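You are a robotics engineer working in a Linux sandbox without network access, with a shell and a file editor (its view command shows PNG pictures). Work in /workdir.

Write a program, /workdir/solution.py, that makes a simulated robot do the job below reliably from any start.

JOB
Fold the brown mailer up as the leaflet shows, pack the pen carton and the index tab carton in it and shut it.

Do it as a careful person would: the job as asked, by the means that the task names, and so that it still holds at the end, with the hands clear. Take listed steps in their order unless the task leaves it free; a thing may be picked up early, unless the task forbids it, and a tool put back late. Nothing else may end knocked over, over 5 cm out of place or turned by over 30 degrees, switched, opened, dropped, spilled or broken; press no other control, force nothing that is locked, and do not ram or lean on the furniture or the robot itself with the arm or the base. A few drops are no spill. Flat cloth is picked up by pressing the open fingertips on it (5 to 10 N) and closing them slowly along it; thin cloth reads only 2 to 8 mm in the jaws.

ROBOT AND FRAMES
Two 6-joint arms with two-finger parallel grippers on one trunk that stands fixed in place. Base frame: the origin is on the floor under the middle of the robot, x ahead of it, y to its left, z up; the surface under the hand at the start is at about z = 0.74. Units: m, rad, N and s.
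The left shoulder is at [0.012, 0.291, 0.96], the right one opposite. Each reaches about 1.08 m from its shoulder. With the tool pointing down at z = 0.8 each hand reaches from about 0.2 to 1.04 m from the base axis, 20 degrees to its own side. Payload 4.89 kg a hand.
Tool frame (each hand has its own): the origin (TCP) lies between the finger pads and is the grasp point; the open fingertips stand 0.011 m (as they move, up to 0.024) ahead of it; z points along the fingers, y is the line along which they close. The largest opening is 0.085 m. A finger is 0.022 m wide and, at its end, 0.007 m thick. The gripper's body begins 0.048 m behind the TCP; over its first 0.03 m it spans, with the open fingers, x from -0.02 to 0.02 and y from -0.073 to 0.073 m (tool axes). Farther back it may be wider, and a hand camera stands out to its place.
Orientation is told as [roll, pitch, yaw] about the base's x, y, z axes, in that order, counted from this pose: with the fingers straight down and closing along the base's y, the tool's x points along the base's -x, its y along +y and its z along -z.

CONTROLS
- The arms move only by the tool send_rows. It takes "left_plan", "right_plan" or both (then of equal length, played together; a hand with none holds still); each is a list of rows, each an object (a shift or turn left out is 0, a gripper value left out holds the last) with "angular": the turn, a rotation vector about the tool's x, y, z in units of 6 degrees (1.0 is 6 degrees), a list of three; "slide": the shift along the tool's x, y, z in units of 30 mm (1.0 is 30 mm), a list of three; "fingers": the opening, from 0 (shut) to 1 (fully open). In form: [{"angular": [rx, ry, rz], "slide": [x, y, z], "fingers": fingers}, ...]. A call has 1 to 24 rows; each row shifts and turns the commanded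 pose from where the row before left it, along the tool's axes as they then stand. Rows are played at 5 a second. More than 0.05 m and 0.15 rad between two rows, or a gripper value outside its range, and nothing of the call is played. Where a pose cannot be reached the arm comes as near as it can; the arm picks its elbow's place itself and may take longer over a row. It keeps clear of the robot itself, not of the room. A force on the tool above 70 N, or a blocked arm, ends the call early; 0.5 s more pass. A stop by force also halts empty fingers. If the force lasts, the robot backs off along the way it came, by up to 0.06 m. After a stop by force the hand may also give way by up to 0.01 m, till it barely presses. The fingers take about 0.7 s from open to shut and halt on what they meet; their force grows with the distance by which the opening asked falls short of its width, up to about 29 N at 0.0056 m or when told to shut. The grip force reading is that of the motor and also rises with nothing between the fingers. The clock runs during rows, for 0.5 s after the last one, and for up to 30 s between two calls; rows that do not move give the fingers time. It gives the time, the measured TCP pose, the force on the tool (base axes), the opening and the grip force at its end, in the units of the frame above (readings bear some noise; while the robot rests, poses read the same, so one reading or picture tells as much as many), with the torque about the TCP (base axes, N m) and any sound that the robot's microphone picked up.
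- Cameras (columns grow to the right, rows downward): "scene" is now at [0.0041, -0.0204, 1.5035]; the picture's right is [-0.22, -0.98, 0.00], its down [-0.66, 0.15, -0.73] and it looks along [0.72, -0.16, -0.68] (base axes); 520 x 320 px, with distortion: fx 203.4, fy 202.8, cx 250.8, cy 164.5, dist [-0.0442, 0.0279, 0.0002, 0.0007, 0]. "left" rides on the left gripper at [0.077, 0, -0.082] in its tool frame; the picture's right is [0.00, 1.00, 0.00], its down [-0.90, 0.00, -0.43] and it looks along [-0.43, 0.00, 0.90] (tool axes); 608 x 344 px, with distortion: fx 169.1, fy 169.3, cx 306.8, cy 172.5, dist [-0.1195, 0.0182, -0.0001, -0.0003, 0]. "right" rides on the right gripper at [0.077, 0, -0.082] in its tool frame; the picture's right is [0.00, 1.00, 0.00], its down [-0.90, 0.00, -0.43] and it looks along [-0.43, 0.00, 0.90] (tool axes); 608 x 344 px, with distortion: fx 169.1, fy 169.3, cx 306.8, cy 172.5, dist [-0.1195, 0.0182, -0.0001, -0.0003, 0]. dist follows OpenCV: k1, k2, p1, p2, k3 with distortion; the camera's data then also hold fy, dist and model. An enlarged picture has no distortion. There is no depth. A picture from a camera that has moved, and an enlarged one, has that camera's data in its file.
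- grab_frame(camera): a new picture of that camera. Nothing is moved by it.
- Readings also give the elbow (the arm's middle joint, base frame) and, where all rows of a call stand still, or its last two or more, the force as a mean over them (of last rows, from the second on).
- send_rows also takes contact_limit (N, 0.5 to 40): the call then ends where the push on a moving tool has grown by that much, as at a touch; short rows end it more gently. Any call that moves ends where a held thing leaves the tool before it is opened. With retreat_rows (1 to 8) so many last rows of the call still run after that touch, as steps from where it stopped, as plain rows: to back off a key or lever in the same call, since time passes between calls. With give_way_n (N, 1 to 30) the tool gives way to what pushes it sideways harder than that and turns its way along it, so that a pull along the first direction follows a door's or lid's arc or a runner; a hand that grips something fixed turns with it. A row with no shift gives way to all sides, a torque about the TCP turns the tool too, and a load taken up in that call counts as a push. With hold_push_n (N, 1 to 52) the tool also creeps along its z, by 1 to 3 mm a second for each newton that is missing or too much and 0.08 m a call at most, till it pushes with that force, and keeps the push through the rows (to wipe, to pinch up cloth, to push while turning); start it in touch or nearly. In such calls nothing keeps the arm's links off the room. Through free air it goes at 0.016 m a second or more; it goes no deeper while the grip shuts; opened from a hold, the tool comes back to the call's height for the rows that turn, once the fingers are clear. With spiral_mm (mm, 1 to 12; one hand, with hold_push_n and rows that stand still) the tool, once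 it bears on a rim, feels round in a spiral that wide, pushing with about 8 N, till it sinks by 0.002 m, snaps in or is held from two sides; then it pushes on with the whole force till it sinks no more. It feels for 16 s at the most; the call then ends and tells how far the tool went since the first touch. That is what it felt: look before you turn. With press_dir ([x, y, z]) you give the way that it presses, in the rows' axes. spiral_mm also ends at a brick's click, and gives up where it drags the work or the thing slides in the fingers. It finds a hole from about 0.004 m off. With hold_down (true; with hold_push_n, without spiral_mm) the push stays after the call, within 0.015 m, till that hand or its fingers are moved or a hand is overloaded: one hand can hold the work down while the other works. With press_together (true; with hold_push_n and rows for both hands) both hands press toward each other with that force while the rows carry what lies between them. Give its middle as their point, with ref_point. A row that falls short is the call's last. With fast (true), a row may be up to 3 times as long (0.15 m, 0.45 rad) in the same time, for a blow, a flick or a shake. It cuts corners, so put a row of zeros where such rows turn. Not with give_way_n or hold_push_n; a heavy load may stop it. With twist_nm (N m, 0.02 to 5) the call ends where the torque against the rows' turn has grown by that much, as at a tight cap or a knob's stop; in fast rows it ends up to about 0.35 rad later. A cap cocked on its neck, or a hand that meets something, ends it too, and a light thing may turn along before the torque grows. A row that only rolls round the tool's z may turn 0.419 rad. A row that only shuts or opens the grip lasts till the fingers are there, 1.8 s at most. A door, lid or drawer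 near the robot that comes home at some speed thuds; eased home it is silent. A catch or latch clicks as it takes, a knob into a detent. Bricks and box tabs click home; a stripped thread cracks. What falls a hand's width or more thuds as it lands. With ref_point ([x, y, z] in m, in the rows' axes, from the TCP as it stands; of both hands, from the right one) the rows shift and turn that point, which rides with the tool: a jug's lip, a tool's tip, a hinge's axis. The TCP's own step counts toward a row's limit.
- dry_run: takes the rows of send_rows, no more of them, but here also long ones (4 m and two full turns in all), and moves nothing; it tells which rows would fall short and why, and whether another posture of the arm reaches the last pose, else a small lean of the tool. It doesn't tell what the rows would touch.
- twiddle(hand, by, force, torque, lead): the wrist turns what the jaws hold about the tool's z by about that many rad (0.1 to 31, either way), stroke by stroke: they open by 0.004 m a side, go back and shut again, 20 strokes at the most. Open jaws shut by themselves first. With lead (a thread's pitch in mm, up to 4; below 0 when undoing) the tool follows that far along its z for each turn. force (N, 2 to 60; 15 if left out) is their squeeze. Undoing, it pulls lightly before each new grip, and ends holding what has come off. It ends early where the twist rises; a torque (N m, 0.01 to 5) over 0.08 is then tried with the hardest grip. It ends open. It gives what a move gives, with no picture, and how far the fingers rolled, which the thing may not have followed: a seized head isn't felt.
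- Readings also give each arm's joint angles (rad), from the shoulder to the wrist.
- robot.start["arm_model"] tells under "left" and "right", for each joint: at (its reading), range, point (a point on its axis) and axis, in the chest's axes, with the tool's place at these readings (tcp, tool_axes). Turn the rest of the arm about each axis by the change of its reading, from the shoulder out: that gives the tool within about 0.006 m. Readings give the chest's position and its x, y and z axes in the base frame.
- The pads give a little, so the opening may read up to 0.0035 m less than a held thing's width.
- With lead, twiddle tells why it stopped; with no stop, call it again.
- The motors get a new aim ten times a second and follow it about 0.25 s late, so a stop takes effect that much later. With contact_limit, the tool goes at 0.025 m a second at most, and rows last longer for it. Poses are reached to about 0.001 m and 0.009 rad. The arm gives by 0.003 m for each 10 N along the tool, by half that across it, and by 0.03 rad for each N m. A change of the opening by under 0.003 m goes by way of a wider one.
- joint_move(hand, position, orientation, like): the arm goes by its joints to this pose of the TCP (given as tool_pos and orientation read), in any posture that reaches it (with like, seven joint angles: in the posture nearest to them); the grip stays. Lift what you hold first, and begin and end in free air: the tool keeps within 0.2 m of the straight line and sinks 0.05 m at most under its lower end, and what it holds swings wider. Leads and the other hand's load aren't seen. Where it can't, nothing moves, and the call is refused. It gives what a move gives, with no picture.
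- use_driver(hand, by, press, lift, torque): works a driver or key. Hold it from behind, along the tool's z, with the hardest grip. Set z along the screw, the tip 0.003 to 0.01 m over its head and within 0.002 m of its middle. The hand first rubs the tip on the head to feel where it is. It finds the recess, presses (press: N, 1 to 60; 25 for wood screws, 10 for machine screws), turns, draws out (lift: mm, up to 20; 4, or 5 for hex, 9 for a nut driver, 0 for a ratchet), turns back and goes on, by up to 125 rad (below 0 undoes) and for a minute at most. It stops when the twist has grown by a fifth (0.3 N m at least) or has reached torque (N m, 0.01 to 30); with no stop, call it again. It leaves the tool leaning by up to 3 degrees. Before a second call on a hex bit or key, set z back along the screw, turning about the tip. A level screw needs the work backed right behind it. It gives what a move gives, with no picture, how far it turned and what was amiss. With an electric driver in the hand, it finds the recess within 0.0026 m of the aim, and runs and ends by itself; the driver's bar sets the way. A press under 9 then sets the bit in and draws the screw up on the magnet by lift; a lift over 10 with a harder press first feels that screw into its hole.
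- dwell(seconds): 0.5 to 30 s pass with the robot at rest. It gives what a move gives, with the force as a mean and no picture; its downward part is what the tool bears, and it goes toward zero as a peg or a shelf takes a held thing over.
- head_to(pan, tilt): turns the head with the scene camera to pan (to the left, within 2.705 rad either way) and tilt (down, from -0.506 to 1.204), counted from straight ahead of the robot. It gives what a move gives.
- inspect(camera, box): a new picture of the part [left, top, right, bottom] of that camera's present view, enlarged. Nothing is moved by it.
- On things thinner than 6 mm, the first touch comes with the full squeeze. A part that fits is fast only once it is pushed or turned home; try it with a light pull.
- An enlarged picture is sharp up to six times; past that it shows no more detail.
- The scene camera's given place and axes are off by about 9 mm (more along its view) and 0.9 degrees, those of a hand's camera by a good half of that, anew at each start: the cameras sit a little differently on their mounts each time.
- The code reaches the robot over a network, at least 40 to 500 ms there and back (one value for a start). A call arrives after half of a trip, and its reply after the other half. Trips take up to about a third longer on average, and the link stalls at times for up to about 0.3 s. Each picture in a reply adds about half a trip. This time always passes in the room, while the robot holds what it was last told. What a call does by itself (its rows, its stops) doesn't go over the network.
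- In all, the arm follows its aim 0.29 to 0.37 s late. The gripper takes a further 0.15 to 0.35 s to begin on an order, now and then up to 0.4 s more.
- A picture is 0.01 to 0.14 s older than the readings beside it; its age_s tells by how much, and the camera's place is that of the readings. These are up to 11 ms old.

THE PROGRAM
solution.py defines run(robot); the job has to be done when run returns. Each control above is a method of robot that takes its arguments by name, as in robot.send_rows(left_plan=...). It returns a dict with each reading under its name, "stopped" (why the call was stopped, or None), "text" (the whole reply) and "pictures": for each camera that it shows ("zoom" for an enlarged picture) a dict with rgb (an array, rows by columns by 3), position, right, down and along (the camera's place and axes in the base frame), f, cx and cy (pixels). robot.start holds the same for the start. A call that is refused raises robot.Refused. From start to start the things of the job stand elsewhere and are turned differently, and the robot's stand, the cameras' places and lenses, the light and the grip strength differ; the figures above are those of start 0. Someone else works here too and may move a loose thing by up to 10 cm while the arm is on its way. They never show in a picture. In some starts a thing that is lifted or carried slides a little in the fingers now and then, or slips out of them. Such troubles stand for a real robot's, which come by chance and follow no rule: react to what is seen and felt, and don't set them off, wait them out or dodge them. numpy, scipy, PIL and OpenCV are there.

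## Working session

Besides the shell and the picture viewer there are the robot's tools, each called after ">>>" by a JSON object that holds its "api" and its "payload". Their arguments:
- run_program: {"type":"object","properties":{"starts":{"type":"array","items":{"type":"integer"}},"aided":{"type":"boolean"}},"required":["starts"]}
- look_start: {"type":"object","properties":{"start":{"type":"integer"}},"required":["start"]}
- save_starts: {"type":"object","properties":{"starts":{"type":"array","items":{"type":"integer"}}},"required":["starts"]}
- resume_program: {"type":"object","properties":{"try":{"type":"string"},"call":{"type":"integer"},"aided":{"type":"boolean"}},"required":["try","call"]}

Start 0 reads:
time_s: 0.0
left_tool_pos: [0.6294, 0.0649, 0.9961]
left_orientation: [0.0, 0.0, 0.0]
left_force: [-0.5, 0.2, 0.6]
left_wrist_torque: [0.01, -0.01, 0.01]
left_gripper_width: 0.0855
left_grasp_force: 0.1
left_joint angles: [0.356, 0.438, 0.0, 1.408, 1.847, 1.571, 0.356]
left_elbow: [0.2259, 0.3494, 1.3449]
right_tool_pos: [0.6329, -0.433, 0.9904]
right_orientation: [0.0, 0.0, 0.0]
right_force: [0.3, -0.2, -0.6]
right_wrist_torque: [-0.01, -0.02, 0.0]
right_gripper_width: 0.085
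right_grasp_force: 0.0
right_joint angles: [-0.258, 0.218, 0.0, 1.726, 1.943, 1.571, -0.258]
right_elbow: [0.1495, -0.4355, 1.3707]
chest position: [0.0, 0.0002, 0.9601]
chest axes: [[1.0, 0.0, 0.0], [0.0, 1.0, 0.0], [0.0, 0.0, 1.0]]
head pan, tilt: [-0.222, 0.747]
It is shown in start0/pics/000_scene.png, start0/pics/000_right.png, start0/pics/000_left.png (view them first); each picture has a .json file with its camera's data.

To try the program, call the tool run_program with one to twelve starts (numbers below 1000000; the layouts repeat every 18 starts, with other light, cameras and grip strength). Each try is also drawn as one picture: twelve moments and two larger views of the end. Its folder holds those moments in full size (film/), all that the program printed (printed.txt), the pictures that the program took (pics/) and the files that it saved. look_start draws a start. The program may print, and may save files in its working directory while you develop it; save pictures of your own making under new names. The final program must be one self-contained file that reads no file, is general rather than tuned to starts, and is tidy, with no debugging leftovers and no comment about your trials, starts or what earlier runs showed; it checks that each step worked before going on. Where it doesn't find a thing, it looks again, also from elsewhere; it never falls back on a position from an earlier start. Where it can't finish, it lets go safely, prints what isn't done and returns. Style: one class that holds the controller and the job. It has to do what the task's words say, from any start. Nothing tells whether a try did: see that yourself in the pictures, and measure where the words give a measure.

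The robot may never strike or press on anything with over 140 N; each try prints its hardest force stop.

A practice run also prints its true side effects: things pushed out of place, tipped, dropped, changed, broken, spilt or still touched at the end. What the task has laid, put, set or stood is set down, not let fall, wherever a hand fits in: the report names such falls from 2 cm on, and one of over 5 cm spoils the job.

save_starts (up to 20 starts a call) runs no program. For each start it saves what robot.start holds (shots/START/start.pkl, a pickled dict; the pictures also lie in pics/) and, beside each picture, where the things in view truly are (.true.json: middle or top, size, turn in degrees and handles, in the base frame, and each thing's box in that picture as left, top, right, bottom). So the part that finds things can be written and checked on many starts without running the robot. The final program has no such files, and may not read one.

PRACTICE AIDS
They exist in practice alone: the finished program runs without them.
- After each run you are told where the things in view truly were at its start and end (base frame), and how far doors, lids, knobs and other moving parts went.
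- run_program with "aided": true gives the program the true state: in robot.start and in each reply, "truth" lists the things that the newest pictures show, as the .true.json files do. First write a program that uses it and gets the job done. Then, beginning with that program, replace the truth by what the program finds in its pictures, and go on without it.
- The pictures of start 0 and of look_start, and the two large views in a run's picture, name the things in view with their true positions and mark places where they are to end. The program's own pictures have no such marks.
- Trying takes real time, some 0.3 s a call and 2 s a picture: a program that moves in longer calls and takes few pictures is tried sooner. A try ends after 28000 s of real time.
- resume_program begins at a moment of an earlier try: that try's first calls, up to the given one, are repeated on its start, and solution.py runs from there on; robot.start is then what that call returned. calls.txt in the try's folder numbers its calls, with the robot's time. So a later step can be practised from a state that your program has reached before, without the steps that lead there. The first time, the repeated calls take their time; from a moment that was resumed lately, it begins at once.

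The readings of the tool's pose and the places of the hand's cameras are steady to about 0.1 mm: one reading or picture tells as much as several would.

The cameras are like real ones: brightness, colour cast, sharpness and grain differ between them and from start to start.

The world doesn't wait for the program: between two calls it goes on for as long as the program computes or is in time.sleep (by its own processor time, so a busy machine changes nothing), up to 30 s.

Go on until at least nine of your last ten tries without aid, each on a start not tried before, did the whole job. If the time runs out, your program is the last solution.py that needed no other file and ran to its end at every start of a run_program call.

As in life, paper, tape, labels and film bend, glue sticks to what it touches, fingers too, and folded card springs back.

```bash
cd /workdir; ls -laR . | head -50; cat start0/pics/*.json; nproc; free -g; python3 -V; pip list 2>/dev/null
```

```text
.:
total 16
drwxr-xr-x  4 agent agent 4096 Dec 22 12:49 .
drwxr-xr-x 22 root  root  4096 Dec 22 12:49 ..
drwxr-xr-x  2 agent agent 4096 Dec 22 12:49 pics
drwxr-xr-x  3 agent agent 4096 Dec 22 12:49 start0

./pics:
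total 8
drwxr-xr-x 2 agent agent 4096 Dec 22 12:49 .
drwxr-xr-x 4 agent agent 4096 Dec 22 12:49 ..

./start0:
total 12
drwxr-xr-x 3 agent agent 4096 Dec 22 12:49 .
drwxr-xr-x 4 agent agent 4096 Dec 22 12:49 ..
drwxr-xr-x 2 agent agent 4096 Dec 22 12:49 pics

./start0/pics:
total 816
drwxr-xr-x 2 agent agent   4096 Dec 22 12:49 .
drwxr-xr-x 3 agent agent   4096 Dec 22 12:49 ..
-rw-r--r-- 1 agent agent    275 Jan  1  1970 000_left.json
-rw-r--r-- 1 agent agent 286093 Jan  1  1970 000_left.png
-rw-r--r-- 1 agent agent    273 Jan  1  1970 000_right.json
-rw-r--r-- 1 agent agent 299670 Jan  1  1970 000_right.png
-rw-r--r-- 1 agent agent    278 Jan  1  1970 000_scene.json
-rw-r--r-- 1 agent agent 224586 Jan  1  1970 000_scene.png
{"position": [0.5522, 0.0641, 1.0771], "right": [0.0002, 1.0, 0.0004], "down": [0.9028, -0.0004, 0.4301], "along": [0.4301, 0.0003, -0.9028], "f": 169.1, "cx": 306.8, "cy": 172.5, "fy": 169.3, "dist": [-0.1195, 0.0182, -0.0001, -0.0003, 0], "model": "radial", "age_s": 0.115}{"position": [0.5553, -0.434, 1.072], "right": [0.0001, 1.0, 0.001], "down": [0.9028, -0.0005, 0.4301], "along": [0.4301, 0.0009, -0.9028], "f": 169.1, "cx": 306.8, "cy": 172.5, "fy": 169.3, "dist": [-0.1195, 0.0182, -0.0001, -0.0003, 0], "model": "radial", "age_s": 0.123}{"position": [0.0041, -0.0204, 1.5035], "right": [-0.2206, -0.9754, 0.0], "down": [-0.6626, 0.1499, -0.7338], "along": [0.7157, -0.1619, -0.6794], "f": 203.4, "cx": 250.8, "cy": 164.5, "fy": 202.8, "dist": [-0.0442, 0.0279, 0.0002, 0.0007, 0], "model": "radial", "age_s": 0.107}2
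               total        used        free      shared  buff/cache   available
Mem:               3           0           3           0           0           3
Swap:              0           0           0
Python 3.13.15
```

View /workdir/start0/pics/000_scene.png

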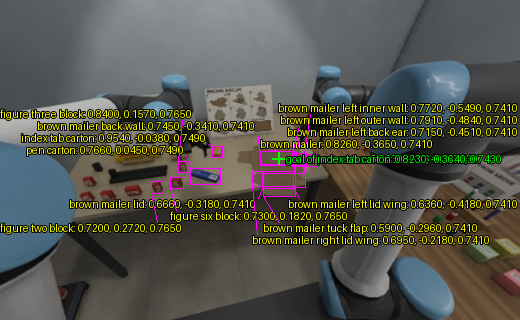

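View /workdir/start0/pics/000_right.png

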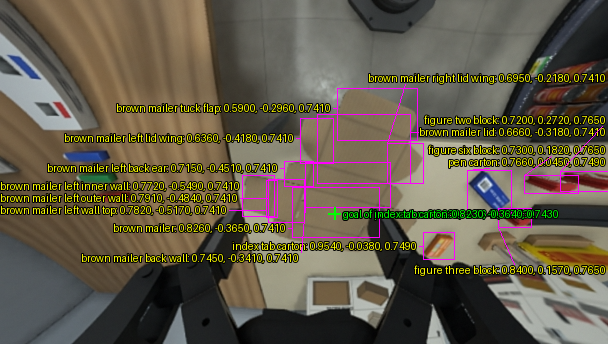

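View /workdir/start0/pics/000_left.png

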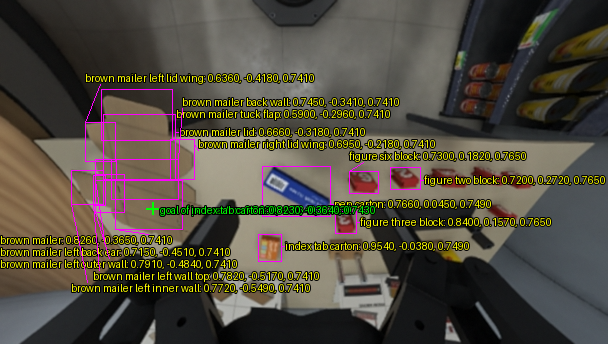

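>>> {"api": "save_starts", "payload": {"starts": [0,1,2,3,4,5,6,7,8,9,10,11,12,13,14,15,16,17]}}

```text
shots/0: start.pkl, pics/000_scene.true.json, pics/000_right.true.json, pics/000_left.true.json
shots/1: start.pkl, pics/000_scene.true.json, pics/000_right.true.json, pics/000_left.true.json
shots/2: start.pkl, pics/000_scene.true.json, pics/000_right.true.json, pics/000_left.true.json
shots/3: start.pkl, pics/000_scene.true.json, pics/000_right.true.json, pics/000_left.true.json
shots/4: start.pkl, pics/000_scene.true.json, pics/000_right.true.json, pics/000_left.true.json
shots/5: start.pkl, pics/000_scene.true.json, pics/000_right.true.json, pics/000_left.true.json
shots/6: start.pkl, pics/000_scene.true.json, pics/000_right.true.json, pics/000_left.true.json
shots/7: start.pkl, pics/000_scene.true.json, pics/000_right.true.json, pics/000_left.true.json
shots/8: start.pkl, pics/000_scene.true.json, pics/000_right.true.json, pics/000_left.true.json
shots/9: start.pkl, pics/000_scene.true.json, pics/000_right.true.json, pics/000_left.true.json
shots/10: start.pkl, pics/000_scene.true.json, pics/000_right.true.json, pics/000_left.true.json
shots/11: start.pkl, pics/000_scene.true.json, pics/000_right.true.json, pics/000_left.true.json
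shots/12: start.pkl, pics/000_scene.true.json, pics/000_right.true.json, pics/000_left.true.json
shots/13: start.pkl, pics/000_scene.true.json, pics/000_right.true.json, pics/000_left.true.json
shots/14: start.pkl, pics/000_scene.true.json, pics/000_right.true.json, pics/000_left.true.json
shots/15: start.pkl, pics/000_scene.true.json, pics/000_right.true.json, pics/000_left.true.json
shots/16: start.pkl, pics/000_scene.true.json, pics/000_right.true.json, pics/000_left.true.json
shots/17: start.pkl, pics/000_scene.true.json, pics/000_right.true.json, pics/000_left.true.json
```

```bash
cd /workdir; ls shots/0 shots/0/pics; cat shots/0/pics/000_right.true.json; echo; python3 -c "
import pickle
d=pickle.load(open('shots/0/start.pkl','rb'))
for k,v in d.items():
    if k=='pictures':
        for c,p in v.items(): print(c,{a:(b if a!='rgb' else b.shape) for a,b in p.items()})
    else: print(k,':',v)
import numpy,scipy,cv2,PIL
print(numpy.__version__,scipy.__version__,cv2.__version__,PIL.__version__)
"; python3 -c "import matplotlib"; python3 -c "import mujoco"; python3 -c "import numba"
```

```text
shots/0:
pics
start.pkl

shots/0/pics:
000_left.json
000_left.png
000_left.true.json
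000_right.json
000_right.png
000_right.true.json
000_scene.json
000_scene.png
000_scene.true.json
{"time_s": 0.0, "things": [{"name": "brown mailer", "centre": [0.826, -0.365, 0.741], "size": [0.186, 0.108, 0.003], "yaw": 74.0, "tilt": 0, "foot_top_z": [0.74, 0.743], "box": [292, 187, 379, 237]}, {"name": "pen carton", "centre": [0.766, 0.045, 0.749], "size": [0.15, 0.045, 0.018], "yaw": -124.0, "tilt": 0, "foot_top_z": [0.74, 0.758], "box": [467, 170, 511, 214]}, {"name": "brown mailer inside", "top": [0.823, -0.364, 0.743], "size": [0.142, 0.081], "yaw": 74.0}, {"name": "index tab carton", "centre": [0.954, -0.038, 0.749], "size": [0.08, 0.05, 0.018], "yaw": -12.0, "tilt": 0, "foot_top_z": [0.74, 0.758], "box": [423, 232, 454, 259]}, {"name": "brown mailer left lid wing", "centre": [0.636, -0.418, 0.741], "handles": [[0.62, -0.436, 0.741]], "moves": "turns", "axis": [-0.96, 0.28, 0.0], "pivot": [0.644, -0.397, 0.741], "now": 0.0, "shut_open": [90.0, 0.0], "box": [300, 118, 333, 163]}, {"name": "brown mailer left back ear", "centre": [0.715, -0.451, 0.741], "handles": [[0.713, -0.469, 0.741]], "moves": "turns", "axis": [-0.96, 0.28, 0.0], "pivot": [0.719, -0.427, 0.741], "now": 0.0, "shut_open": [90.0, 0.0], "box": [284, 161, 313, 186]}, {"name": "brown mailer lid", "centre": [0.666, -0.318, 0.741], "moves": "turns", "axis": [0.28, 0.96, 0.0], "pivot": [0.716, -0.333, 0.741], "now": -0.0, "shut_open": [90.0, 0.0], "box": [317, 114, 410, 183]}, {"name": "figure six block", "centre": [0.73, 0.182, 0.765], "size": [0.049, 0.022, 0.05], "yaw": -93.0, "tilt": 0, "foot_top_z": [0.74, 0.79], "box": [524, 175, 578, 193]}, {"name": "brown mailer tuck flap", "centre": [0.59, -0.296, 0.741], "handles": [[0.571, -0.29, 0.741]], "moves": "turns", "axis": [0.28, 0.96, 0.0], "pivot":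 [0.616, -0.303, 0.741], "now": -0.0, "shut_open": [90.0, 0.0], "box": [337, 88, 417, 140]}, {"name": "brown mailer back wall", "centre": [0.745, -0.341, 0.741], "moves": "turns", "axis": [0.28, 0.96, 0.0], "pivot": [0.775, -0.35, 0.741], "now": -0.0, "shut_open": [90.0, 0.0], "box": [305, 162, 390, 207]}, {"name": "brown mailer left outer wall", "centre": [0.791, -0.484, 0.741], "moves": "turns", "axis": [-0.96, 0.28, 0.0], "pivot": [0.8, -0.455, 0.741], "now": -0.0, "shut_open": [90.0, 0.0], "box": [268, 179, 304, 222]}, {"name": "brown mailer left wall top", "centre": [0.782, -0.517, 0.741], "moves": "turns", "axis": [-0.96, 0.28, 0.0], "pivot": [0.783, -0.513, 0.741], "now": 0.0, "shut_open": [90.0, 0.0], "box": [266, 180, 277, 217]}, {"name": "brown mailer left inner wall", "centre": [0.772, -0.549, 0.741], "handles": [[0.766, -0.57, 0.741]], "moves": "turns", "axis": [-0.96, 0.28, 0.0], "pivot": [0.781, -0.52, 0.741], "now": 0.0, "shut_open": [90.0, 0.0], "box": [242, 175, 274, 216]}, {"name": "figure two block", "centre": [0.72, 0.272, 0.765], "size": [0.039, 0.022, 0.05], "yaw": -84.0, "tilt": 0, "foot_top_z": [0.74, 0.79], "box": [560, 171, 645, 191]}, {"name": "figure three block", "centre": [0.84, 0.157, 0.765], "size": [0.039, 0.022, 0.05], "yaw": -85.0, "tilt": 0, "foot_top_z": [0.74, 0.79], "box": [498, 208, 531, 227]}, {"name": "brown mailer right lid wing", "centre": [0.695, -0.218, 0.741], "handles": [[0.691, -0.194, 0.741]], "moves": "turns", "axis": [0.96, -0.28, 0.0], "pivot": [0.691, -0.24, 0.741], "now": 0.0, "shut_open": [90.0, 0.0], "box": [387, 143, 423, 183]}]}
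stopped : None
text : time_s: 0.0
left_tool_pos: [0.6294, 0.0649, 0.9961]
left_orientation: [0.0, 0.0, 0.0]
left_force: [-0.5, 0.2, 0.6]
left_wrist_torque: [0.01, -0.01, 0.01]
left_gripper_width: 0.0855
left_grasp_force: 0.1
left_joint angles: [0.356, 0.438, 0.0, 1.408, 1.847, 1.571, 0.356]
left_elbow: [0.2259, 0.3494, 1.3449]
right_tool_pos: [0.6329, -0.433, 0.9904]
right_orientation: [0.0, 0.0, 0.0]
right_force: [0.3, -0.2, -0.6]
right_wrist_torque: [-0.01, -0.02, 0.0]
right_gripper_width: 0.085
right_grasp_force: 0.0
right_joint angles: [-0.258, 0.218, 0.0, 1.726, 1.943, 1.571, -0.258]
right_elbow: [0.1495, -0.4355, 1.3707]
chest position: [0.0, 0.0002, 0.9601]
chest axes: [[1.0, 0.0, 0.0], [0.0, 1.0, 0.0], [0.0, 0.0, 1.0]]
head pan, tilt: [-0.222, 0.747]
time_s : 0.0
left_tool_pos : [0.6294, 0.0649, 0.9961]
left_orientation : [0.0, 0.0, 0.0]
left_force : [-0.5, 0.2, 0.6]
left_wrist_torque : [0.01, -0.01, 0.01]
left_gripper_width : 0.0855
left_grasp_force : 0.1
left_joint angles : [0.356, 0.438, 0.0, 1.408, 1.847, 1.571, 0.356]
left_elbow : [0.2259, 0.3494, 1.3449]
right_tool_pos : [0.6329, -0.433, 0.9904]
right_orientation : [0.0, 0.0, 0.0]
right_force : [0.3, -0.2, -0.6]
right_wrist_torque : [-0.01, -0.02, 0.0]
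right_gripper_width : 0.085
right_grasp_force : 0.0
right_joint angles : [-0.258, 0.218, 0.0, 1.726, 1.943, 1.571, -0.258]
right_elbow : [0.1495, -0.4355, 1.3707]
chest position : [0.0, 0.0002, 0.9601]
chest axes : [[1.0, 0.0, 0.0], [0.0, 1.0, 0.0], [0.0, 0.0, 1.0]]
head pan, tilt : [-0.222, 0.747]
scene {'position': array([ 0.0041, -0.0204,  1.5035]), 'right': array([-0.2206, -0.9754,  0.    ]), 'down': array([-0.6626,  0.1499, -0.7338]), 'along': array([ 0.7157, -0.1619, -0.6794]), 'f': 203.4, 'cx': 250.8, 'cy': 164.5, 'fy': 202.8, 'dist': array([-0.0442,  0.0279,  0.0002,  0.0007,  0.    ]), 'model': 'radial', 'age_s': 0.107, 'rgb': (320, 520, 3)}
right {'position': array([ 0.5553, -0.434 ,  1.072 ]), 'right': array([1.e-04, 1.e+00, 1.e-03]), 'down': array([ 9.028e-01, -5.000e-04,  4.301e-01]), 'along': array([ 4.301e-01,  9.000e-04, -9.028e-01]), 'f': 169.1, 'cx': 306.8, 'cy': 172.5, 'fy': 169.3, 'dist': array([-1.195e-01,  1.820e-02, -1.000e-04, -3.000e-04,  0.000e+00]), 'model': 'radial', 'age_s': 0.123, 'rgb': (344, 608, 3)}
left {'position': array([0.5522, 0.0641, 1.0771]), 'right': array([2.e-04, 1.e+00, 4.e-04]), 'down': array([ 9.028e-01, -4.000e-04,  4.301e-01]), 'along': array([ 4.301e-01,  3.000e-04, -9.028e-01]), 'f': 169.1, 'cx': 306.8, 'cy': 172.5, 'fy': 169.3, 'dist': array([-1.195e-01,  1.820e-02, -1.000e-04, -3.000e-04,  0.000e+00]), 'model': 'radial', 'age_s': 0.115, 'rgb': (344, 608, 3)}
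arm_model : {'left': {'at': [0.35622, 0.43773, 0.0, 1.40883, 1.84673, 1.57062, 0.35622], 'range': [[-2.96706, 2.96706], [-1.65806, 1.95477], [0.0, 0.0], [0.03491, 2.86234], [-1.15192, 4.76475], [-2.96706, 2.96706], [-3.05433, 3.05433]], 'point': [[0.06, 0.42, 0.0], [0.0119, 0.2907, 0.0], [0.0119, 0.2907, 0.0], [0.2264, 0.3506, 0.3849], [0.5799, 0.2191, 0.2782], [0.5356, 0.1, 0.2782], [0.6294, 0.0651, 0.1782]], 'axis': [[0.0, 0.0, -1.0], [0.3488, 0.9372, 0.0], [0.0, 0.0, 0.0], [0.3488, 0.9372, 0.0], [-0.3488, -0.9372, 0.0], [0.9372, -0.3488, 0.0002], [-0.0001, 0.0003, 1.0]], 'slides': [False, False, False, False, False, False, False], 'tcp': [0.6294, 0.0651, 0.0361], 'tool_axes': [[-1.0, 0.0, -0.0001], [0.0, 1.0, -0.0003], [0.0001, -0.0003, -1.0]]}, 'right': {'at': [-0.25883, 0.21782, 0.0, 1.72526, 1.94308, 1.5708, -0.25883], 'range': [[-2.96706, 2.96706], [-1.65806, 1.95477], [0.0, 0.0], [0.03491, 2.86234], [-1.15192, 4.76475], [-2.96706, 2.96706], [-3.05433, 3.05433]], 'point': [[0.06, -0.42, 0.0], [0.0953, -0.2866, 0.0], [0.0953, -0.2866, 0.0], [0.1506, -0.4368, 0.415], [0.5036, -0.5302, 0.2723], [0.5361, -0.4075, 0.2723], [0.6327, -0.4331, 0.1723]], 'axis': [[0.0, 0.0, 1.0], [0.256, 0.9667, 0.0], [0.0, 0.0, 0.0], [0.256, 0.9667, 0.0], [-0.256, -0.9667, 0.0], [-0.9667, 0.256, 0.0], [0.0, 0.0001, -1.0]], 'slides': [False, False, False, False, False, False, False], 'tcp': [0.6327, -0.4331, 0.0303], 'tool_axes': [[-1.0, 0.0, 0.0], [0.0, 1.0, 0.0001], [0.0, 0.0001, -1.0]]}}
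2.3.5 1.16.1 4.12.0 12.3.0Traceback (most recent call last):
  File "<string>", line 1, in <module>
    import matplotlib
ModuleNotFoundError: No module named 'matplotlib'
Traceback (most recent call last):
  File "<string>", line 1, in <module>
    import numba
ModuleNotFoundError: No module named 'numba'
```

```bash
cd /workdir; python3 -c "import mujoco; print(mujoco.__version__)"; mkdir -p my; cat > my/dump.py <<'E'
import json,pickle,numpy as np,cv2
for s in range(18):
    T={}
    for c in ['scene','right','left']:
        for t in json.load(open(f'shots/{s}/pics/000_{c}.true.json'))['things']:
            T[t['name']]=t
    d=pickle.load(open(f'shots/{s}/start.pkl','rb'))
    print('---',s,d['left_tool_pos'],d['right_tool_pos'],d['chest position'],d['head pan, tilt'])
    for n,t in T.items():
        if 'moves' not in t: print('  ',n,t.get('centre',t.get('top')),t.get('size'),t.get('yaw'))
ims=[pickle.load(open(f'shots/{s}/start.pkl','rb'))['pictures']['scene']['rgb'] for s in range(18)]
for k in range(2):
    cv2.imwrite(f'my/scenes{k}.png',np.vstack([np.hstack(ims[k*9+i*3:k*9+i*3+3]) for i in range(3)])[:,:,::-1])
E
python3 my/dump.py
```

```text
3.10.0
--- 0 [0.6294, 0.0649, 0.9961] [0.6329, -0.433, 0.9904] [0.0, 0.0002, 0.9601] [-0.222, 0.747]
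   brown mailer [0.826, -0.365, 0.741] [0.186, 0.108, 0.003] 74.0
   pen carton [0.766, 0.045, 0.749] [0.15, 0.045, 0.018] -124.0
   brown mailer inside [0.823, -0.364, 0.743] [0.142, 0.081] 74.0
   index tab carton [0.954, -0.038, 0.749] [0.08, 0.05, 0.018] -12.0
   figure six block [0.73, 0.182, 0.765] [0.049, 0.022, 0.05] -93.0
   figure two block [0.72, 0.272, 0.765] [0.039, 0.022, 0.05] -84.0
   figure three block [0.84, 0.157, 0.765] [0.039, 0.022, 0.05] -85.0
--- 1 [0.4523, 0.4526, 1.0021] [0.5655, -0.5444, 0.9919] [0.0, 0.0001, 0.9601] [-0.271, 0.745]
   brown mailer [0.798, -0.484, 0.741] [0.186, 0.108, 0.003] -21.0
   pen carton [0.942, -0.133, 0.749] [0.15, 0.045, 0.018] -63.0
   brown mailer inside [0.799, -0.48, 0.743] [0.142, 0.081] -21.0
   index tab carton [0.656, -0.248, 0.749] [0.08, 0.05, 0.018] 139.0
   figure eight block [0.665, 0.392, 0.765] [0.049, 0.022, 0.05] -95.0
   word block [0.67, 0.282, 0.765] [0.063, 0.022, 0.05] -92.0
   figure two block [0.67, 0.172, 0.765] [0.039, 0.022, 0.05] -84.0
--- 2 [0.5513, 0.1003, 1.063] [0.576, -0.401, 1.0509] [0.0001, -0.0001, 0.9601] [-0.14, 0.792]
   brown mailer [0.828, -0.207, 0.741] [0.186, 0.108, 0.003] 178.0
   pen carton [0.671, 0.025, 0.749] [0.15, 0.045, 0.018] 74.0
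   brown mailer inside [0.828, -0.211, 0.743] [0.142, 0.081] 178.0
   index tab carton [0.845, 0.051, 0.749] [0.08, 0.05, 0.018] -134.0
   figure six block [0.68, 0.182, 0.765] [0.049, 0.022, 0.05] -93.0
   figure two block [0.67, 0.272, 0.765] [0.039, 0.022, 0.05] -84.0
   figure three block [0.79, 0.157, 0.765] [0.039, 0.022, 0.05] -85.0
--- 3 [0.6151, 0.1021, 1.0029] [0.4853, -0.499, 1.0613] [-0.0, -0.0001, 0.9601] [-0.264, 0.744]
   brown mailer [0.783, -0.368, 0.741] [0.186, 0.108, 0.003] -124.0
   pen carton [0.744, -0.121, 0.749] [0.15, 0.045, 0.018] 89.0
   brown mailer inside [0.786, -0.37, 0.743] [0.142, 0.081] -124.0
   index tab carton [0.963, -0.04, 0.749] [0.08, 0.05, 0.018] 151.0
   figure six block [0.73, 0.182, 0.765] [0.049, 0.022, 0.05] -93.0
   figure two block [0.72, 0.272, 0.765] [0.039, 0.022, 0.05] -84.0
   figure three block [0.84, 0.157, 0.765] [0.039, 0.022, 0.05] -85.0
   word block [0.72, 0.382, 0.765] [0.063, 0.022, 0.05] -92.0
   grooved post [0.95, 0.201, 0.798] [0.014, 0.014, 0.105] -180.0
   post holder [0.95, 0.175, 0.755] [0.09, 0.05, 0.03] -90.0
--- 4 [0.558, 0.0531, 1.0793] [0.5292, -0.3912, 1.0639] [-0.0, -0.0, 0.96] [-0.243, 0.716]
   brown mailer [0.796, -0.406, 0.741] [0.186, 0.108, 0.003] -74.0
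   pen carton [0.823, -0.06, 0.749] [0.15, 0.045, 0.018] -136.0
   brown mailer inside [0.8, -0.405, 0.743] [0.142, 0.081] -74.0
   index tab carton [0.941, -0.034, 0.749] [0.08, 0.05, 0.018] -101.0
   figure six block [0.78, 0.082, 0.765] [0.049, 0.022, 0.05] -93.0
   figure two block [0.77, 0.172, 0.765] [0.039, 0.022, 0.05] -84.0
   word block [0.77, 0.282, 0.765] [0.063, 0.022, 0.05] -92.0
--- 5 [0.6446, 0.0536, 0.9824] [0.5698, -0.485, 1.0784] [-0.0, 0.0001, 0.96] [-0.204, 0.686]
   brown mailer [0.814, -0.382, 0.741] [0.186, 0.108, 0.003] -82.0
   pen carton [0.851, -0.066, 0.749] [0.15, 0.045, 0.018] 43.0
   brown mailer inside [0.818, -0.382, 0.743] [0.142, 0.081] -82.0
   index tab carton [1.039, -0.155, 0.749] [0.08, 0.05, 0.018] -86.0
   figure six block [0.78, 0.082, 0.765] [0.049, 0.022, 0.05] -93.0
   figure two block [0.77, 0.172, 0.765] [0.039, 0.022, 0.05] -84.0
   figure three block [0.89, 0.057, 0.765] [0.039, 0.022, 0.05] -85.0
   word block [0.77, 0.282, 0.765] [0.063, 0.022, 0.05] -92.0
   grooved post [1.0, 0.101, 0.798] [0.014, 0.014, 0.105] -180.0
   sign foot [0.9, 0.28, 0.771] [0.278, 0.072, 0.062] -90.0
--- 6 [0.553, 0.0915, 1.0754] [0.6176, -0.4806, 0.9882] [-0.0, -0.0, 0.9601] [-0.314, 0.827]
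   brown mailer [0.731, -0.361, 0.741] [0.186, 0.108, 0.003] -108.0
   pen carton [0.706, 0.004, 0.749] [0.15, 0.045, 0.018] 69.0
   brown mailer inside [0.735, -0.362, 0.743] [0.142, 0.081] -108.0
   index tab carton [0.96, -0.091, 0.749] [0.08, 0.05, 0.018] 155.0
   figure six block [0.68, 0.182, 0.765] [0.049, 0.022, 0.05] -93.0
--- 7 [0.5601, 0.0243, 1.0645] [0.4861, -0.3891, 0.9743] [-0.0001, -0.0001, 0.96] [-0.244, 0.777]
   brown mailer [0.734, -0.425, 0.741] [0.186, 0.108, 0.003] -121.0
   pen carton [0.722, -0.1, 0.749] [0.15, 0.045, 0.018] 128.0
   brown mailer inside [0.738, -0.427, 0.743] [0.142, 0.081] -121.0
   index tab carton [0.894, -0.056, 0.749] [0.08, 0.05, 0.018] 4.0
   figure six block [0.68, 0.182, 0.765] [0.049, 0.022, 0.05] -93.0
   figure three block [0.79, 0.157, 0.765] [0.039, 0.022, 0.05] -85.0
   figure two block [0.67, 0.272, 0.765] [0.039, 0.022, 0.05] -84.0
--- 8 [0.5591, 0.0362, 1.0821] [0.4531, -0.3839, 1.0568] [-0.0001, -0.0, 0.9599] [-0.194, 0.761]
   brown mailer [0.789, -0.335, 0.741] [0.186, 0.108, 0.003] -180.0
   pen carton [0.721, -0.124, 0.749] [0.15, 0.045, 0.018] -80.0
   brown mailer inside [0.789, -0.339, 0.743] [0.142, 0.081] -180.0
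   index tab carton [0.902, -0.12, 0.749] [0.08, 0.05, 0.018] -4.0
   figure six block [0.68, 0.132, 0.765] [0.049, 0.022, 0.05] -93.0
   figure two block [0.67, 0.222, 0.765] [0.039, 0.022, 0.05] -84.0
   figure three block [0.79, 0.107, 0.765] [0.039, 0.022, 0.05] -85.0
   grooved post [0.9, 0.099, 0.798] [0.014, 0.014, 0.105] -180.0
   word block [0.67, 0.332, 0.765] [0.063, 0.022, 0.05] -92.0
--- 9 [0.6004, 0.0614, 1.0408] [0.4601, -0.5304, 0.9743] [-0.0001, 0.0001, 0.9601] [-0.258, 0.785]
   brown mailer [0.771, -0.453, 0.741] [0.186, 0.108, 0.003] -67.0
   pen carton [0.667, -0.097, 0.749] [0.15, 0.045, 0.018] 83.0
   brown mailer inside [0.775, -0.452, 0.743] [0.142, 0.081] -67.0
   index tab carton [0.771, -0.098, 0.749] [0.08, 0.05, 0.018] 117.0
   figure six block [0.68, 0.082, 0.765] [0.049, 0.022, 0.05] -93.0
   figure two block [0.67, 0.172, 0.765] [0.039, 0.022, 0.05] -84.0
   figure three block [0.79, 0.057, 0.765] [0.039, 0.022, 0.05] -85.0
   word block [0.67, 0.282, 0.765] [0.063, 0.022, 0.05] -92.0
   grooved post [0.9, 0.101, 0.798] [0.014, 0.014, 0.105] -180.0
   post holder [0.9, 0.075, 0.755] [0.09, 0.05, 0.03] -90.0
--- 10 [0.556, 0.0712, 1.0589] [0.6425, -0.4672, 1.0736] [0.0, -0.0002, 0.96] [-0.429, 0.621]
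   brown mailer [0.781, -0.334, 0.741] [0.186, 0.108, 0.003] -85.0
   pen carton [0.694, -0.056, 0.749] [0.15, 0.045, 0.018] -141.0
   brown mailer inside [0.785, -0.333, 0.743] [0.142, 0.081] -85.0
   index tab carton [0.869, -0.022, 0.749] [0.08, 0.05, 0.018] -90.0
   figure six block [0.68, 0.132, 0.765] [0.049, 0.022, 0.05] -93.0
   figure two block [0.67, 0.222, 0.765] [0.039, 0.022, 0.05] -84.0
   figure three block [0.79, 0.107, 0.765] [0.039, 0.022, 0.05] -85.0
   word block [0.67, 0.332, 0.765] [0.063, 0.022, 0.05] -92.0
--- 11 [0.5603, -0.0034, 1.0805] [0.4299, -0.4437, 1.0813] [0.0, -0.0002, 0.9601] [-0.229, 0.742]
   brown mailer [0.783, -0.419, 0.741] [0.186, 0.108, 0.003] -51.0
   pen carton [0.778, -0.088, 0.749] [0.15, 0.045, 0.018] 3.0
   brown mailer inside [0.786, -0.416, 0.743] [0.142, 0.081] -51.0
   index tab carton [0.933, -0.111, 0.749] [0.08, 0.05, 0.018] 23.0
   figure six block [0.68, 0.082, 0.765] [0.049, 0.022, 0.05] -93.0
   figure two block [0.67, 0.172, 0.765] [0.039, 0.022, 0.05] -84.0
   figure three block [0.79, 0.057, 0.765] [0.039, 0.022, 0.05] -85.0
   word block [0.67, 0.282, 0.765] [0.063, 0.022, 0.05] -92.0
   grooved post [0.9, 0.049, 0.798] [0.014, 0.014, 0.105] -180.0
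--- 12 [0.6347, -0.0122, 0.9916] [0.5239, -0.4624, 1.0253] [-0.0, 0.0001, 0.9601] [-0.408, 0.773]
   brown mailer [0.738, -0.421, 0.741] [0.186, 0.108, 0.003] -85.0
   pen carton [0.918, -0.195, 0.749] [0.15, 0.045, 0.018] 3.0
   brown mailer inside [0.741, -0.421, 0.743] [0.142, 0.081] -85.0
   index tab carton [0.843, -0.098, 0.749] [0.08, 0.05, 0.018] -174.0
   figure six block [0.68, 0.132, 0.765] [0.049, 0.022, 0.05] -93.0
   figure three block [0.79, 0.107, 0.765] [0.039, 0.022, 0.05] -85.0
   figure two block [0.67, 0.222, 0.765] [0.039, 0.022, 0.05] -84.0
   grooved post [0.9, 0.151, 0.798] [0.014, 0.014, 0.105] -180.0
   post holder [0.9, 0.125, 0.755] [0.09, 0.05, 0.03] -90.0
--- 13 [0.5376, 0.1596, 0.9767] [0.5455, -0.3258, 1.0338] [0.0001, 0.0002, 0.9599] [-0.063, 0.792]
   brown mailer [0.749, -0.268, 0.741] [0.186, 0.108, 0.003] -38.0
   pen carton [0.692, 0.023, 0.749] [0.15, 0.045, 0.018] -109.0
   brown mailer inside [0.751, -0.265, 0.743] [0.142, 0.081] -38.0
   index tab carton [0.867, 0.056, 0.749] [0.08, 0.05, 0.018] -45.0
   figure six block [0.68, 0.182, 0.765] [0.049, 0.022, 0.05] -93.0
   figure two block [0.67, 0.272, 0.765] [0.039, 0.022, 0.05] -84.0
   figure three block [0.79, 0.157, 0.765] [0.039, 0.022, 0.05] -85.0
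   word block [0.67, 0.382, 0.765] [0.063, 0.022, 0.05] -92.0
   grooved post [0.9, 0.149, 0.798] [0.014, 0.014, 0.105] -180.0
--- 14 [0.5695, 0.5478, 0.9982] [0.4609, -0.4387, 1.074] [0.0, 0.0001, 0.9599] [-0.278, 0.716]
   brown mailer [0.805, -0.462, 0.741] [0.186, 0.108, 0.003] -63.0
   pen carton [0.882, -0.02, 0.749] [0.15, 0.045, 0.018] 100.0
   brown mailer inside [0.809, -0.46, 0.743] [0.142, 0.081] -63.0
   index tab carton [0.963, -0.097, 0.749] [0.08, 0.05, 0.018] -87.0
   figure eight block [0.765, 0.442, 0.765] [0.049, 0.022, 0.05] -95.0
   word block [0.77, 0.332, 0.765] [0.063, 0.022, 0.05] -92.0
   figure two block [0.77, 0.222, 0.765] [0.039, 0.022, 0.05] -84.0
--- 15 [0.5517, 0.0984, 1.0615] [0.644, -0.4872, 1.03] [-0.0001, 0.0, 0.96] [-0.127, 0.738]
   brown mailer [0.764, -0.293, 0.741] [0.186, 0.108, 0.003] -108.0
   pen carton [0.763, 0.042, 0.749] [0.15, 0.045, 0.018] -60.0
   brown mailer inside [0.768, -0.294, 0.743] [0.142, 0.081] -108.0
   index tab carton [0.953, -0.076, 0.749] [0.08, 0.05, 0.018] 137.0
   figure six block [0.73, 0.182, 0.765] [0.049, 0.022, 0.05] -93.0
   figure two block [0.72, 0.272, 0.765] [0.039, 0.022, 0.05] -84.0
   figure three block [0.84, 0.157, 0.765] [0.039, 0.022, 0.05] -85.0
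--- 16 [0.6029, 0.1201, 0.9811] [0.6727, -0.4364, 1.0111] [-0.0001, -0.0001, 0.9601] [-0.073, 0.74]
   brown mailer [0.784, -0.245, 0.741] [0.186, 0.108, 0.003] -104.0
   pen carton [0.759, 0.033, 0.749] [0.15, 0.045, 0.018] -9.0
   brown mailer inside [0.788, -0.246, 0.743] [0.142, 0.081] -104.0
   index tab carton [0.961, -0.063, 0.749] [0.08, 0.05, 0.018] -114.0
   figure six block [0.73, 0.182, 0.765] [0.049, 0.022, 0.05] -93.0
   figure two block [0.72, 0.272, 0.765] [0.039, 0.022, 0.05] -84.0
   figure three block [0.84, 0.157, 0.765] [0.039, 0.022, 0.05] -85.0
   word block [0.72, 0.382, 0.765] [0.063, 0.022, 0.05] -92.0
--- 17 [0.5379, 0.1575, 0.9755] [0.483, -0.3641, 1.0495] [0.0001, -0.0003, 0.9599] [-0.206, 0.742]
   brown mailer [0.716, -0.26, 0.741] [0.186, 0.108, 0.003] -92.0
   pen carton [0.834, 0.023, 0.749] [0.15, 0.045, 0.018] -108.0
   brown mailer inside [0.72, -0.26, 0.743] [0.142, 0.081] -92.0
   index tab carton [0.974, 0.016, 0.749] [0.08, 0.05, 0.018] -161.0
   figure six block [0.73, 0.182, 0.765] [0.049, 0.022, 0.05] -93.0
   figure two block [0.72, 0.272, 0.765] [0.039, 0.022, 0.05] -84.0
   word block [0.72, 0.382, 0.765] [0.063, 0.022, 0.05] -92.0
   figure three block [0.84, 0.157, 0.765] [0.039, 0.022, 0.05] -85.0
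```

View /workdir/my/scenes0.png

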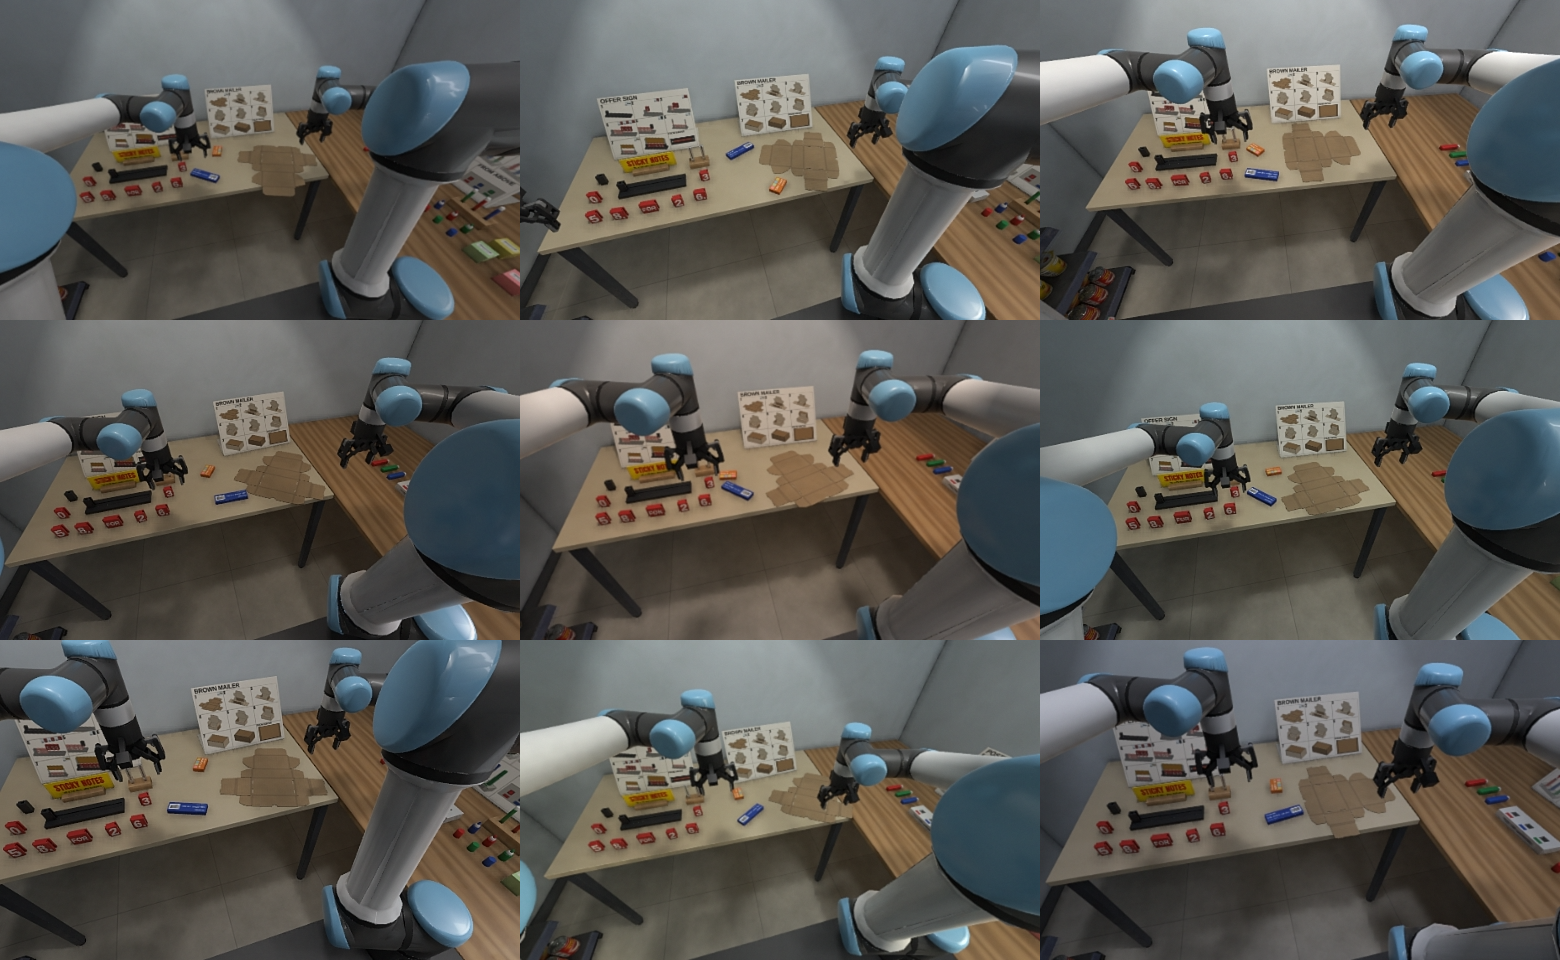

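```bash
cd /workdir; cat > solution.py <<'E'
import numpy as np, pickle, json
def run(robot):
    print(json.dumps(robot.start.get('truth')))
    r=robot.inspect(camera='scene',box=[222,60,310,128])
    print(r['text'], r['pictures']['zoom']['rgb'].shape)
    print({k:v for k,v in r['pictures']['zoom'].items() if k!='rgb'})
    r=robot.inspect(camera='scene',box=[230,115,330,190])
    rows=[{'slide':[-1.0,0.8,0]}]*8
    r=robot.send_rows(right_plan=rows)
    print(r['text'], r.keys(), r['pictures'].keys())
    r=robot.grab_frame(camera='right')
    print(json.dumps(r.get('truth')))
    r=robot.inspect(camera='right',box=[150,20,460,250])
    print(r['pictures']['zoom']['rgb'].shape)
E
```

```text
(no output)
```

>>> {"api": "run_program", "payload": {"starts": [2], "aided": true}}

```text
start 2: the program ran to its end; ended at 4 s after 5 calls; force stops 0; side effects: none; picture: runs/002_start2/film.png
truly, at the start (base frame, m): brown mailer middle [0.828, -0.207, 0.741], turned 178.0 degrees; pen carton middle [0.671, 0.025, 0.749], turned 74.0 degrees; brown mailer inside top [0.828, -0.211, 0.743], turned 178.0 degrees; index tab carton middle [0.845, 0.051, 0.749], turned -134.0 degrees; figure six block middle [0.68, 0.182, 0.765], turned -93.0 degrees; brown mailer right lid wing middle [0.719, -0.372, 0.741], turned to 0.0 degrees (shut 90.0, open 0.0); brown mailer right back ear middle [0.712, -0.287, 0.741], turned to 0.0 degrees (shut 90.0, open 0.0); figure two block middle [0.67, 0.272, 0.765], turned -84.0 degrees; brown mailer right inner wall middle [0.637, -0.202, 0.741], turned to 0.0 degrees (shut 90.0, open 0.0); brown mailer right wall top middle [0.67, -0.203, 0.741], turned to 0.0 degrees (shut 90.0, open 0.0); figure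 three block middle [0.79, 0.157, 0.765], turned -85.0 degrees; brown mailer right outer wall middle [0.704, -0.204, 0.741], turned to -0.0 degrees (shut 90.0, open 0.0); brown mailer lid middle [0.823, -0.375, 0.741], turned to -0.0 degrees (shut 90.0, open 0.0); brown mailer tuck flap middle [0.821, -0.454, 0.741], turned to -0.0 degrees (shut 90.0, open 0.0); brown mailer back wall middle [0.826, -0.292, 0.741], turned to -0.0 degrees (shut 90.0, open 0.0); brown mailer right front ear middle [0.716, -0.121, 0.741], turned to -0.0 degrees (shut 90.0, open 0.0)
truly, at the end (base frame, m): brown mailer middle [0.828, -0.207, 0.741], turned 178.0 degrees; pen carton middle [0.671, 0.025, 0.749], turned 74.0 degrees; brown mailer inside top [0.828, -0.211, 0.743], turned 178.0 degrees; index tab carton middle [0.845, 0.051, 0.749], turned -134.0 degrees; brown mailer back wall middle [0.826, -0.292, 0.741], turned to -0.0 degrees (shut 90.0, open 0.0); brown mailer front wall middle [0.83, -0.123, 0.741], turned to 0.0 degrees (shut 90.0, open 0.0); brown mailer right outer wall middle [0.704, -0.204, 0.741], turned to -0.0 degrees (shut 90.0, open 0.0); figure six block middle [0.68, 0.182, 0.765], turned -93.0 degrees; brown mailer right back ear middle [0.712, -0.287, 0.741], turned to 0.0 degrees (shut 90.0, open 0.0); brown mailer right front ear middle [0.716, -0.121, 0.741], turned to -0.0 degrees (shut 90.0, open 0.0); brown mailer left outer wall middle [0.952, -0.211, 0.741], turned to -0.0 degrees (shut 90.0, open 0.0); brown mailer right wall top middle [0.67, -0.203, 0.741], turned to 0.0 degrees (shut 90.0, open 0.0); brown mailer left back ear middle [0.939, -0.293, 0.741], turned to 0.0 degrees (shut 90.0, open 0.0); brown mailer left front ear middle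 [0.944, -0.127, 0.741], turned to -0.0 degrees (shut 90.0, open 0.0); brown mailer lid middle [0.823, -0.375, 0.741], turned to -0.0 degrees (shut 90.0, open 0.0); brown mailer left wall top middle [0.986, -0.211, 0.741], turned to 0.0 degrees (shut 90.0, open 0.0)
truly, parts that move: brown mailer right lid wing turns from 90 (shut) to 0 (open) degrees: 0 at the start, 0 to 0 on the way, 0 at the end; brown mailer right back ear turns from 90 (shut) to 0 (open) degrees: 0 at the start, 0 to 0 on the way, 0 at the end; brown mailer right inner wall turns from 90 (shut) to 0 (open) degrees: 0 at the start, 0 to 0 on the way, 0 at the end; brown mailer right wall top turns from 90 (shut) to 0 (open) degrees: 0 at the start, 0 to 0 on the way, 0 at the end; brown mailer right outer wall turns from 90 (shut) to 0 (open) degrees: -0 at the start, -0 to -0 on the way, -0 at the end; brown mailer lid turns from 90 (shut) to 0 (open) degrees: -0 at the start, -0 to -0 on the way, -0 at the end; brown mailer tuck flap turns from 90 (shut) to 0 (open) degrees: -0 at the start, -0 to -0 on the way, -0 at the end; brown mailer back wall turns from 90 (shut) to 0 (open) degrees: -0 at the start, -0 to -0 on the way, -0 at the end
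e": [0.845, 0.051, 0.749], "size": [0.08, 0.05, 0.018], "yaw": -134.0, "tilt": 0, "foot_top_z": [0.74, 0.758]}, {"name": "brown mailer back wall", "centre": [0.826, -0.292, 0.741], "moves": "turns", "axis": [-1.0, 0.03, 0.0], "pivot": [0.826, -0.261, 0.741], "now": -0.0, "shut_open": [90.0, 0.0]}, {"name": "brown mailer front wall", "centre": [0.83, -0.123, 0.741], "moves": "turns", "axis": [1.0, -0.03, 0.0], "pivot": [0.829, -0.153, 0.741], "now": 0.0, "shut_open": [90.0, 0.0]}, {"name": "brown mailer right outer wall", "centre": [0.704, -0.204, 0.741], "moves": "turns", "axis": [0.03, 1.0, 0.0], "pivot": [0.735, -0.205, 0.741], "now": -0.0, "shut_open": [90.0, 0.0]}, {"name": "figure six block", "centre": [0.68, 0.182, 0.765], "size": [0.049, 0.022, 0.05], "yaw": -93.0, "tilt": 0, "foot_top_z": [0.74, 0.79]}, {"name": "brown mailer right back ear", "centre": [0.712, -0.287, 0.741], "handles": [[0.694, -0.283, 0.741]], "moves": "turns", "axis": [0.03, 1.0, 0.0], "pivot": [0.736, -0.29, 0.741], "now": 0.0, "shut_open": [90.0, 0.0]}, {"name": "brown mailer right front ear", "centre": [0.716, -0.121, 0.741], "handles": [[0.698, -0.125, 0.741]], "moves": "turns", "axis": [0.03, 1.0, 0.0], "pivot": [0.74, -0.12, 0.741], "now": -0.0, "shut_open": [90.0, 0.0]}, {"name": "brown mailer left outer wall", "centre": [0.952, -0.211, 0.741], "moves": "turns", "axis": [-0.03, -1.0, 0.0], "pivot": [0.921, -0.21, 0.741], "now": -0.0, "shut_open": [90.0, 0.0]}, {"name": "brown mailer right wall top", "centre": [0.67, -0.203, 0.741], "moves": "turns", "axis": [0.03, 1.0, 0.0], "pivot": [0.674, -0.203, 0.741], "now": 0.0, "shut_open": [90.0, 0.0]}, {"name": "brown mailer left back ear", "centre": [0.939, -0.293, 0.741], "handles": [[0.958, -0.29, 0.741]], "moves": "turns", "axis": [-0.03,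 -1.0, 0.0], "pivot": [0.916, -0.295, 0.741], "now": 0.0, "shut_open": [90.0, 0.0]}, {"name": "brown mailer left front ear", "centre": [0.944, -0.127, 0.741], "handles": [[0.962, -0.132, 0.741]], "moves": "turns", "axis": [-0.03, -1.0, 0.0], "pivot": [0.92, -0.124, 0.741], "now": -0.0, "shut_open": [90.0, 0.0]}, {"name": "brown mailer lid", "centre": [0.823, -0.375, 0.741], "moves": "turns", "axis": [-1.0, 0.03, 0.0], "pivot": [0.825, -0.322, 0.741], "now": -0.0, "shut_open": [90.0, 0.0]}, {"name": "brown mailer left wall top", "centre": [0.986, -0.211, 0.741], "moves": "turns", "axis": [-0.03, -1.0, 0.0], "pivot": [0.982, -0.211, 0.741], "now": 0.0, "shut_open": [90.0, 0.0]}]
(346, 608, 3)
```

```bash
cd /workdir; ls -R runs; cat runs/002_start2/calls.txt; cut -c1-600 runs/002_start2/printed.txt
```

```text
runs:
002_start2

runs/002_start2:
calls.txt
film
film.png
pics
printed.txt
solution.py

runs/002_start2/film:
00_0s.png
01_0s.png
02_0s.png
03_0s.png
04_0s.png
05_0s.png
06_4s.png
07_4s.png
08_4s.png
09_4s.png
10_4s.png
11_4s.png

runs/002_start2/pics:
000_left.json
000_left.png
000_right.json
000_right.png
000_scene.json
000_scene.png
001_zoom.json
001_zoom.png
002_zoom.json
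002_zoom.png
004_right.json
004_right.png
005_zoom.json
005_zoom.png
1 0.1 s inspect
2 0.2 s inspect
3 3.5 s send_rows
4 3.6 s grab_frame
5 3.7 s inspect
[{"name": "brown mailer", "centre": [0.828, -0.207, 0.741], "size": [0.186, 0.108, 0.003], "yaw": 178.0, "tilt": 0, "foot_top_z": [0.74, 0.743]}, {"name": "pen carton", "centre": [0.671, 0.025, 0.749], "size": [0.15, 0.045, 0.018], "yaw": 74.0, "tilt": 0, "foot_top_z": [0.74, 0.758]}, {"name": "brown mailer inside", "top": [0.828, -0.211, 0.743], "size": [0.142, 0.081], "yaw": 178.0}, {"name": "index tab carton", "centre": [0.845, 0.051, 0.749], "size": [0.08, 0.05, 0.018], "yaw": -134.0, "tilt": 0, "foot_top_z": [0.74, 0.758]}, {"name": "figure six block", "centre": [0.68, 0.182, 0.765], "siz
4.63 times; it has an f, cx and cy of its own (321, 520, 3)
{'position': array([ 0.0031, -0.0125,  1.4994]), 'right': array([-0.1384, -0.9904,  0.    ]), 'down': array([-0.7051,  0.0986, -0.7022]), 'along': array([ 0.6954, -0.0972, -0.712 ]), 'f': 1008.8, 'cx': 189.0, 'cy': 490.5, 'age_s': 0.049}
time_s: 3.5
left_tool_pos: [0.5513, 0.1003, 1.0631]
left_orientation: [0.0, 0.0, 0.0]
left_force: [-0.2, 0.1, -0.3]
left_wrist_torque: [-0.02, 0.01, 0.03]
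left_gripper_width: 0.0856
left_grasp_force: 0.1
left_joint angles: [0.346, 0.202, 0.0, 1.552, 1.754, 1.571, 0.346]
left_elbow: [0.1373, 0.3831, 1.3769]
right_tool_pos: [0.8151, -0.2092, 1.0504]
right_orientation: [-0.002, 0.0, 0.0]
right_force: [-0.1, -0.4, 0.0]
right_wrist_torque: [-0.02, 0.06, 0.02]
right_gripper_width: 0.0855
right_grasp_force: 0.1
right_joint angles: [0.101, 0.723, 0.0, 0.813, 1.536, 1.573, 0.101]
right_elbow: [0.3388, -0.384, 1.2807]
right joints allow a turn about the tool's z of: [2.967, -3.142]
chest position: [0.0001, -0.0001, 0.9601]
chest axes: [[1.0, 0.0, 0.0], [0.0, 1.0, 0.0], [0.0, 0.0, 1.0]]
head pan, tilt: [-0.14, 0.792] dict_keys(['stopped', 'text', 'time_s', 'left_tool_pos', 'left_orientation', 'left_force', 'left_wrist_torque', 'left_gripper_width', 'left_grasp_force', 'left_joint angles', 'left_elbow', 'right_tool_pos', 'right_orientation', 'right_force', 'right_wrist_torque', 'right_gripper_width', 'right_grasp_force', 'right_joint angles', 'right_elbow', "right joints allow a turn about the tool's z of", 'chest position', 'chest axes', 'head pan, tilt', 'truth', 'pictures']) dict_keys([])
[{"name": "brown mailer", "centre": [0.828, -0.207, 0.741], "size": [0.186, 0.108, 0.003], "yaw": 178.0, "tilt": 0, "foot_top_z": [0.74, 0.743]}, {"name": "pen carton", "centre": [0.671, 0.025, 0.749], "size": [0.15, 0.045, 0.018], "yaw": 74.0, "tilt": 0, "foot_top_z": [0.74, 0.758]}, {"name": "brown mailer inside", "top": [0.828, -0.211, 0.743], "size": [0.142, 0.081], "yaw": 178.0}, {"name": "index tab carton", "centre": [0.845, 0.051, 0.749], "size": [0.08, 0.05, 0.018], "yaw": -134.0, "tilt": 0, "foot_top_z": [0.74, 0.758]}, {"name": "brown mailer back wall", "centre": [0.826, -0.292, 0.74
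(346, 608, 3)
```

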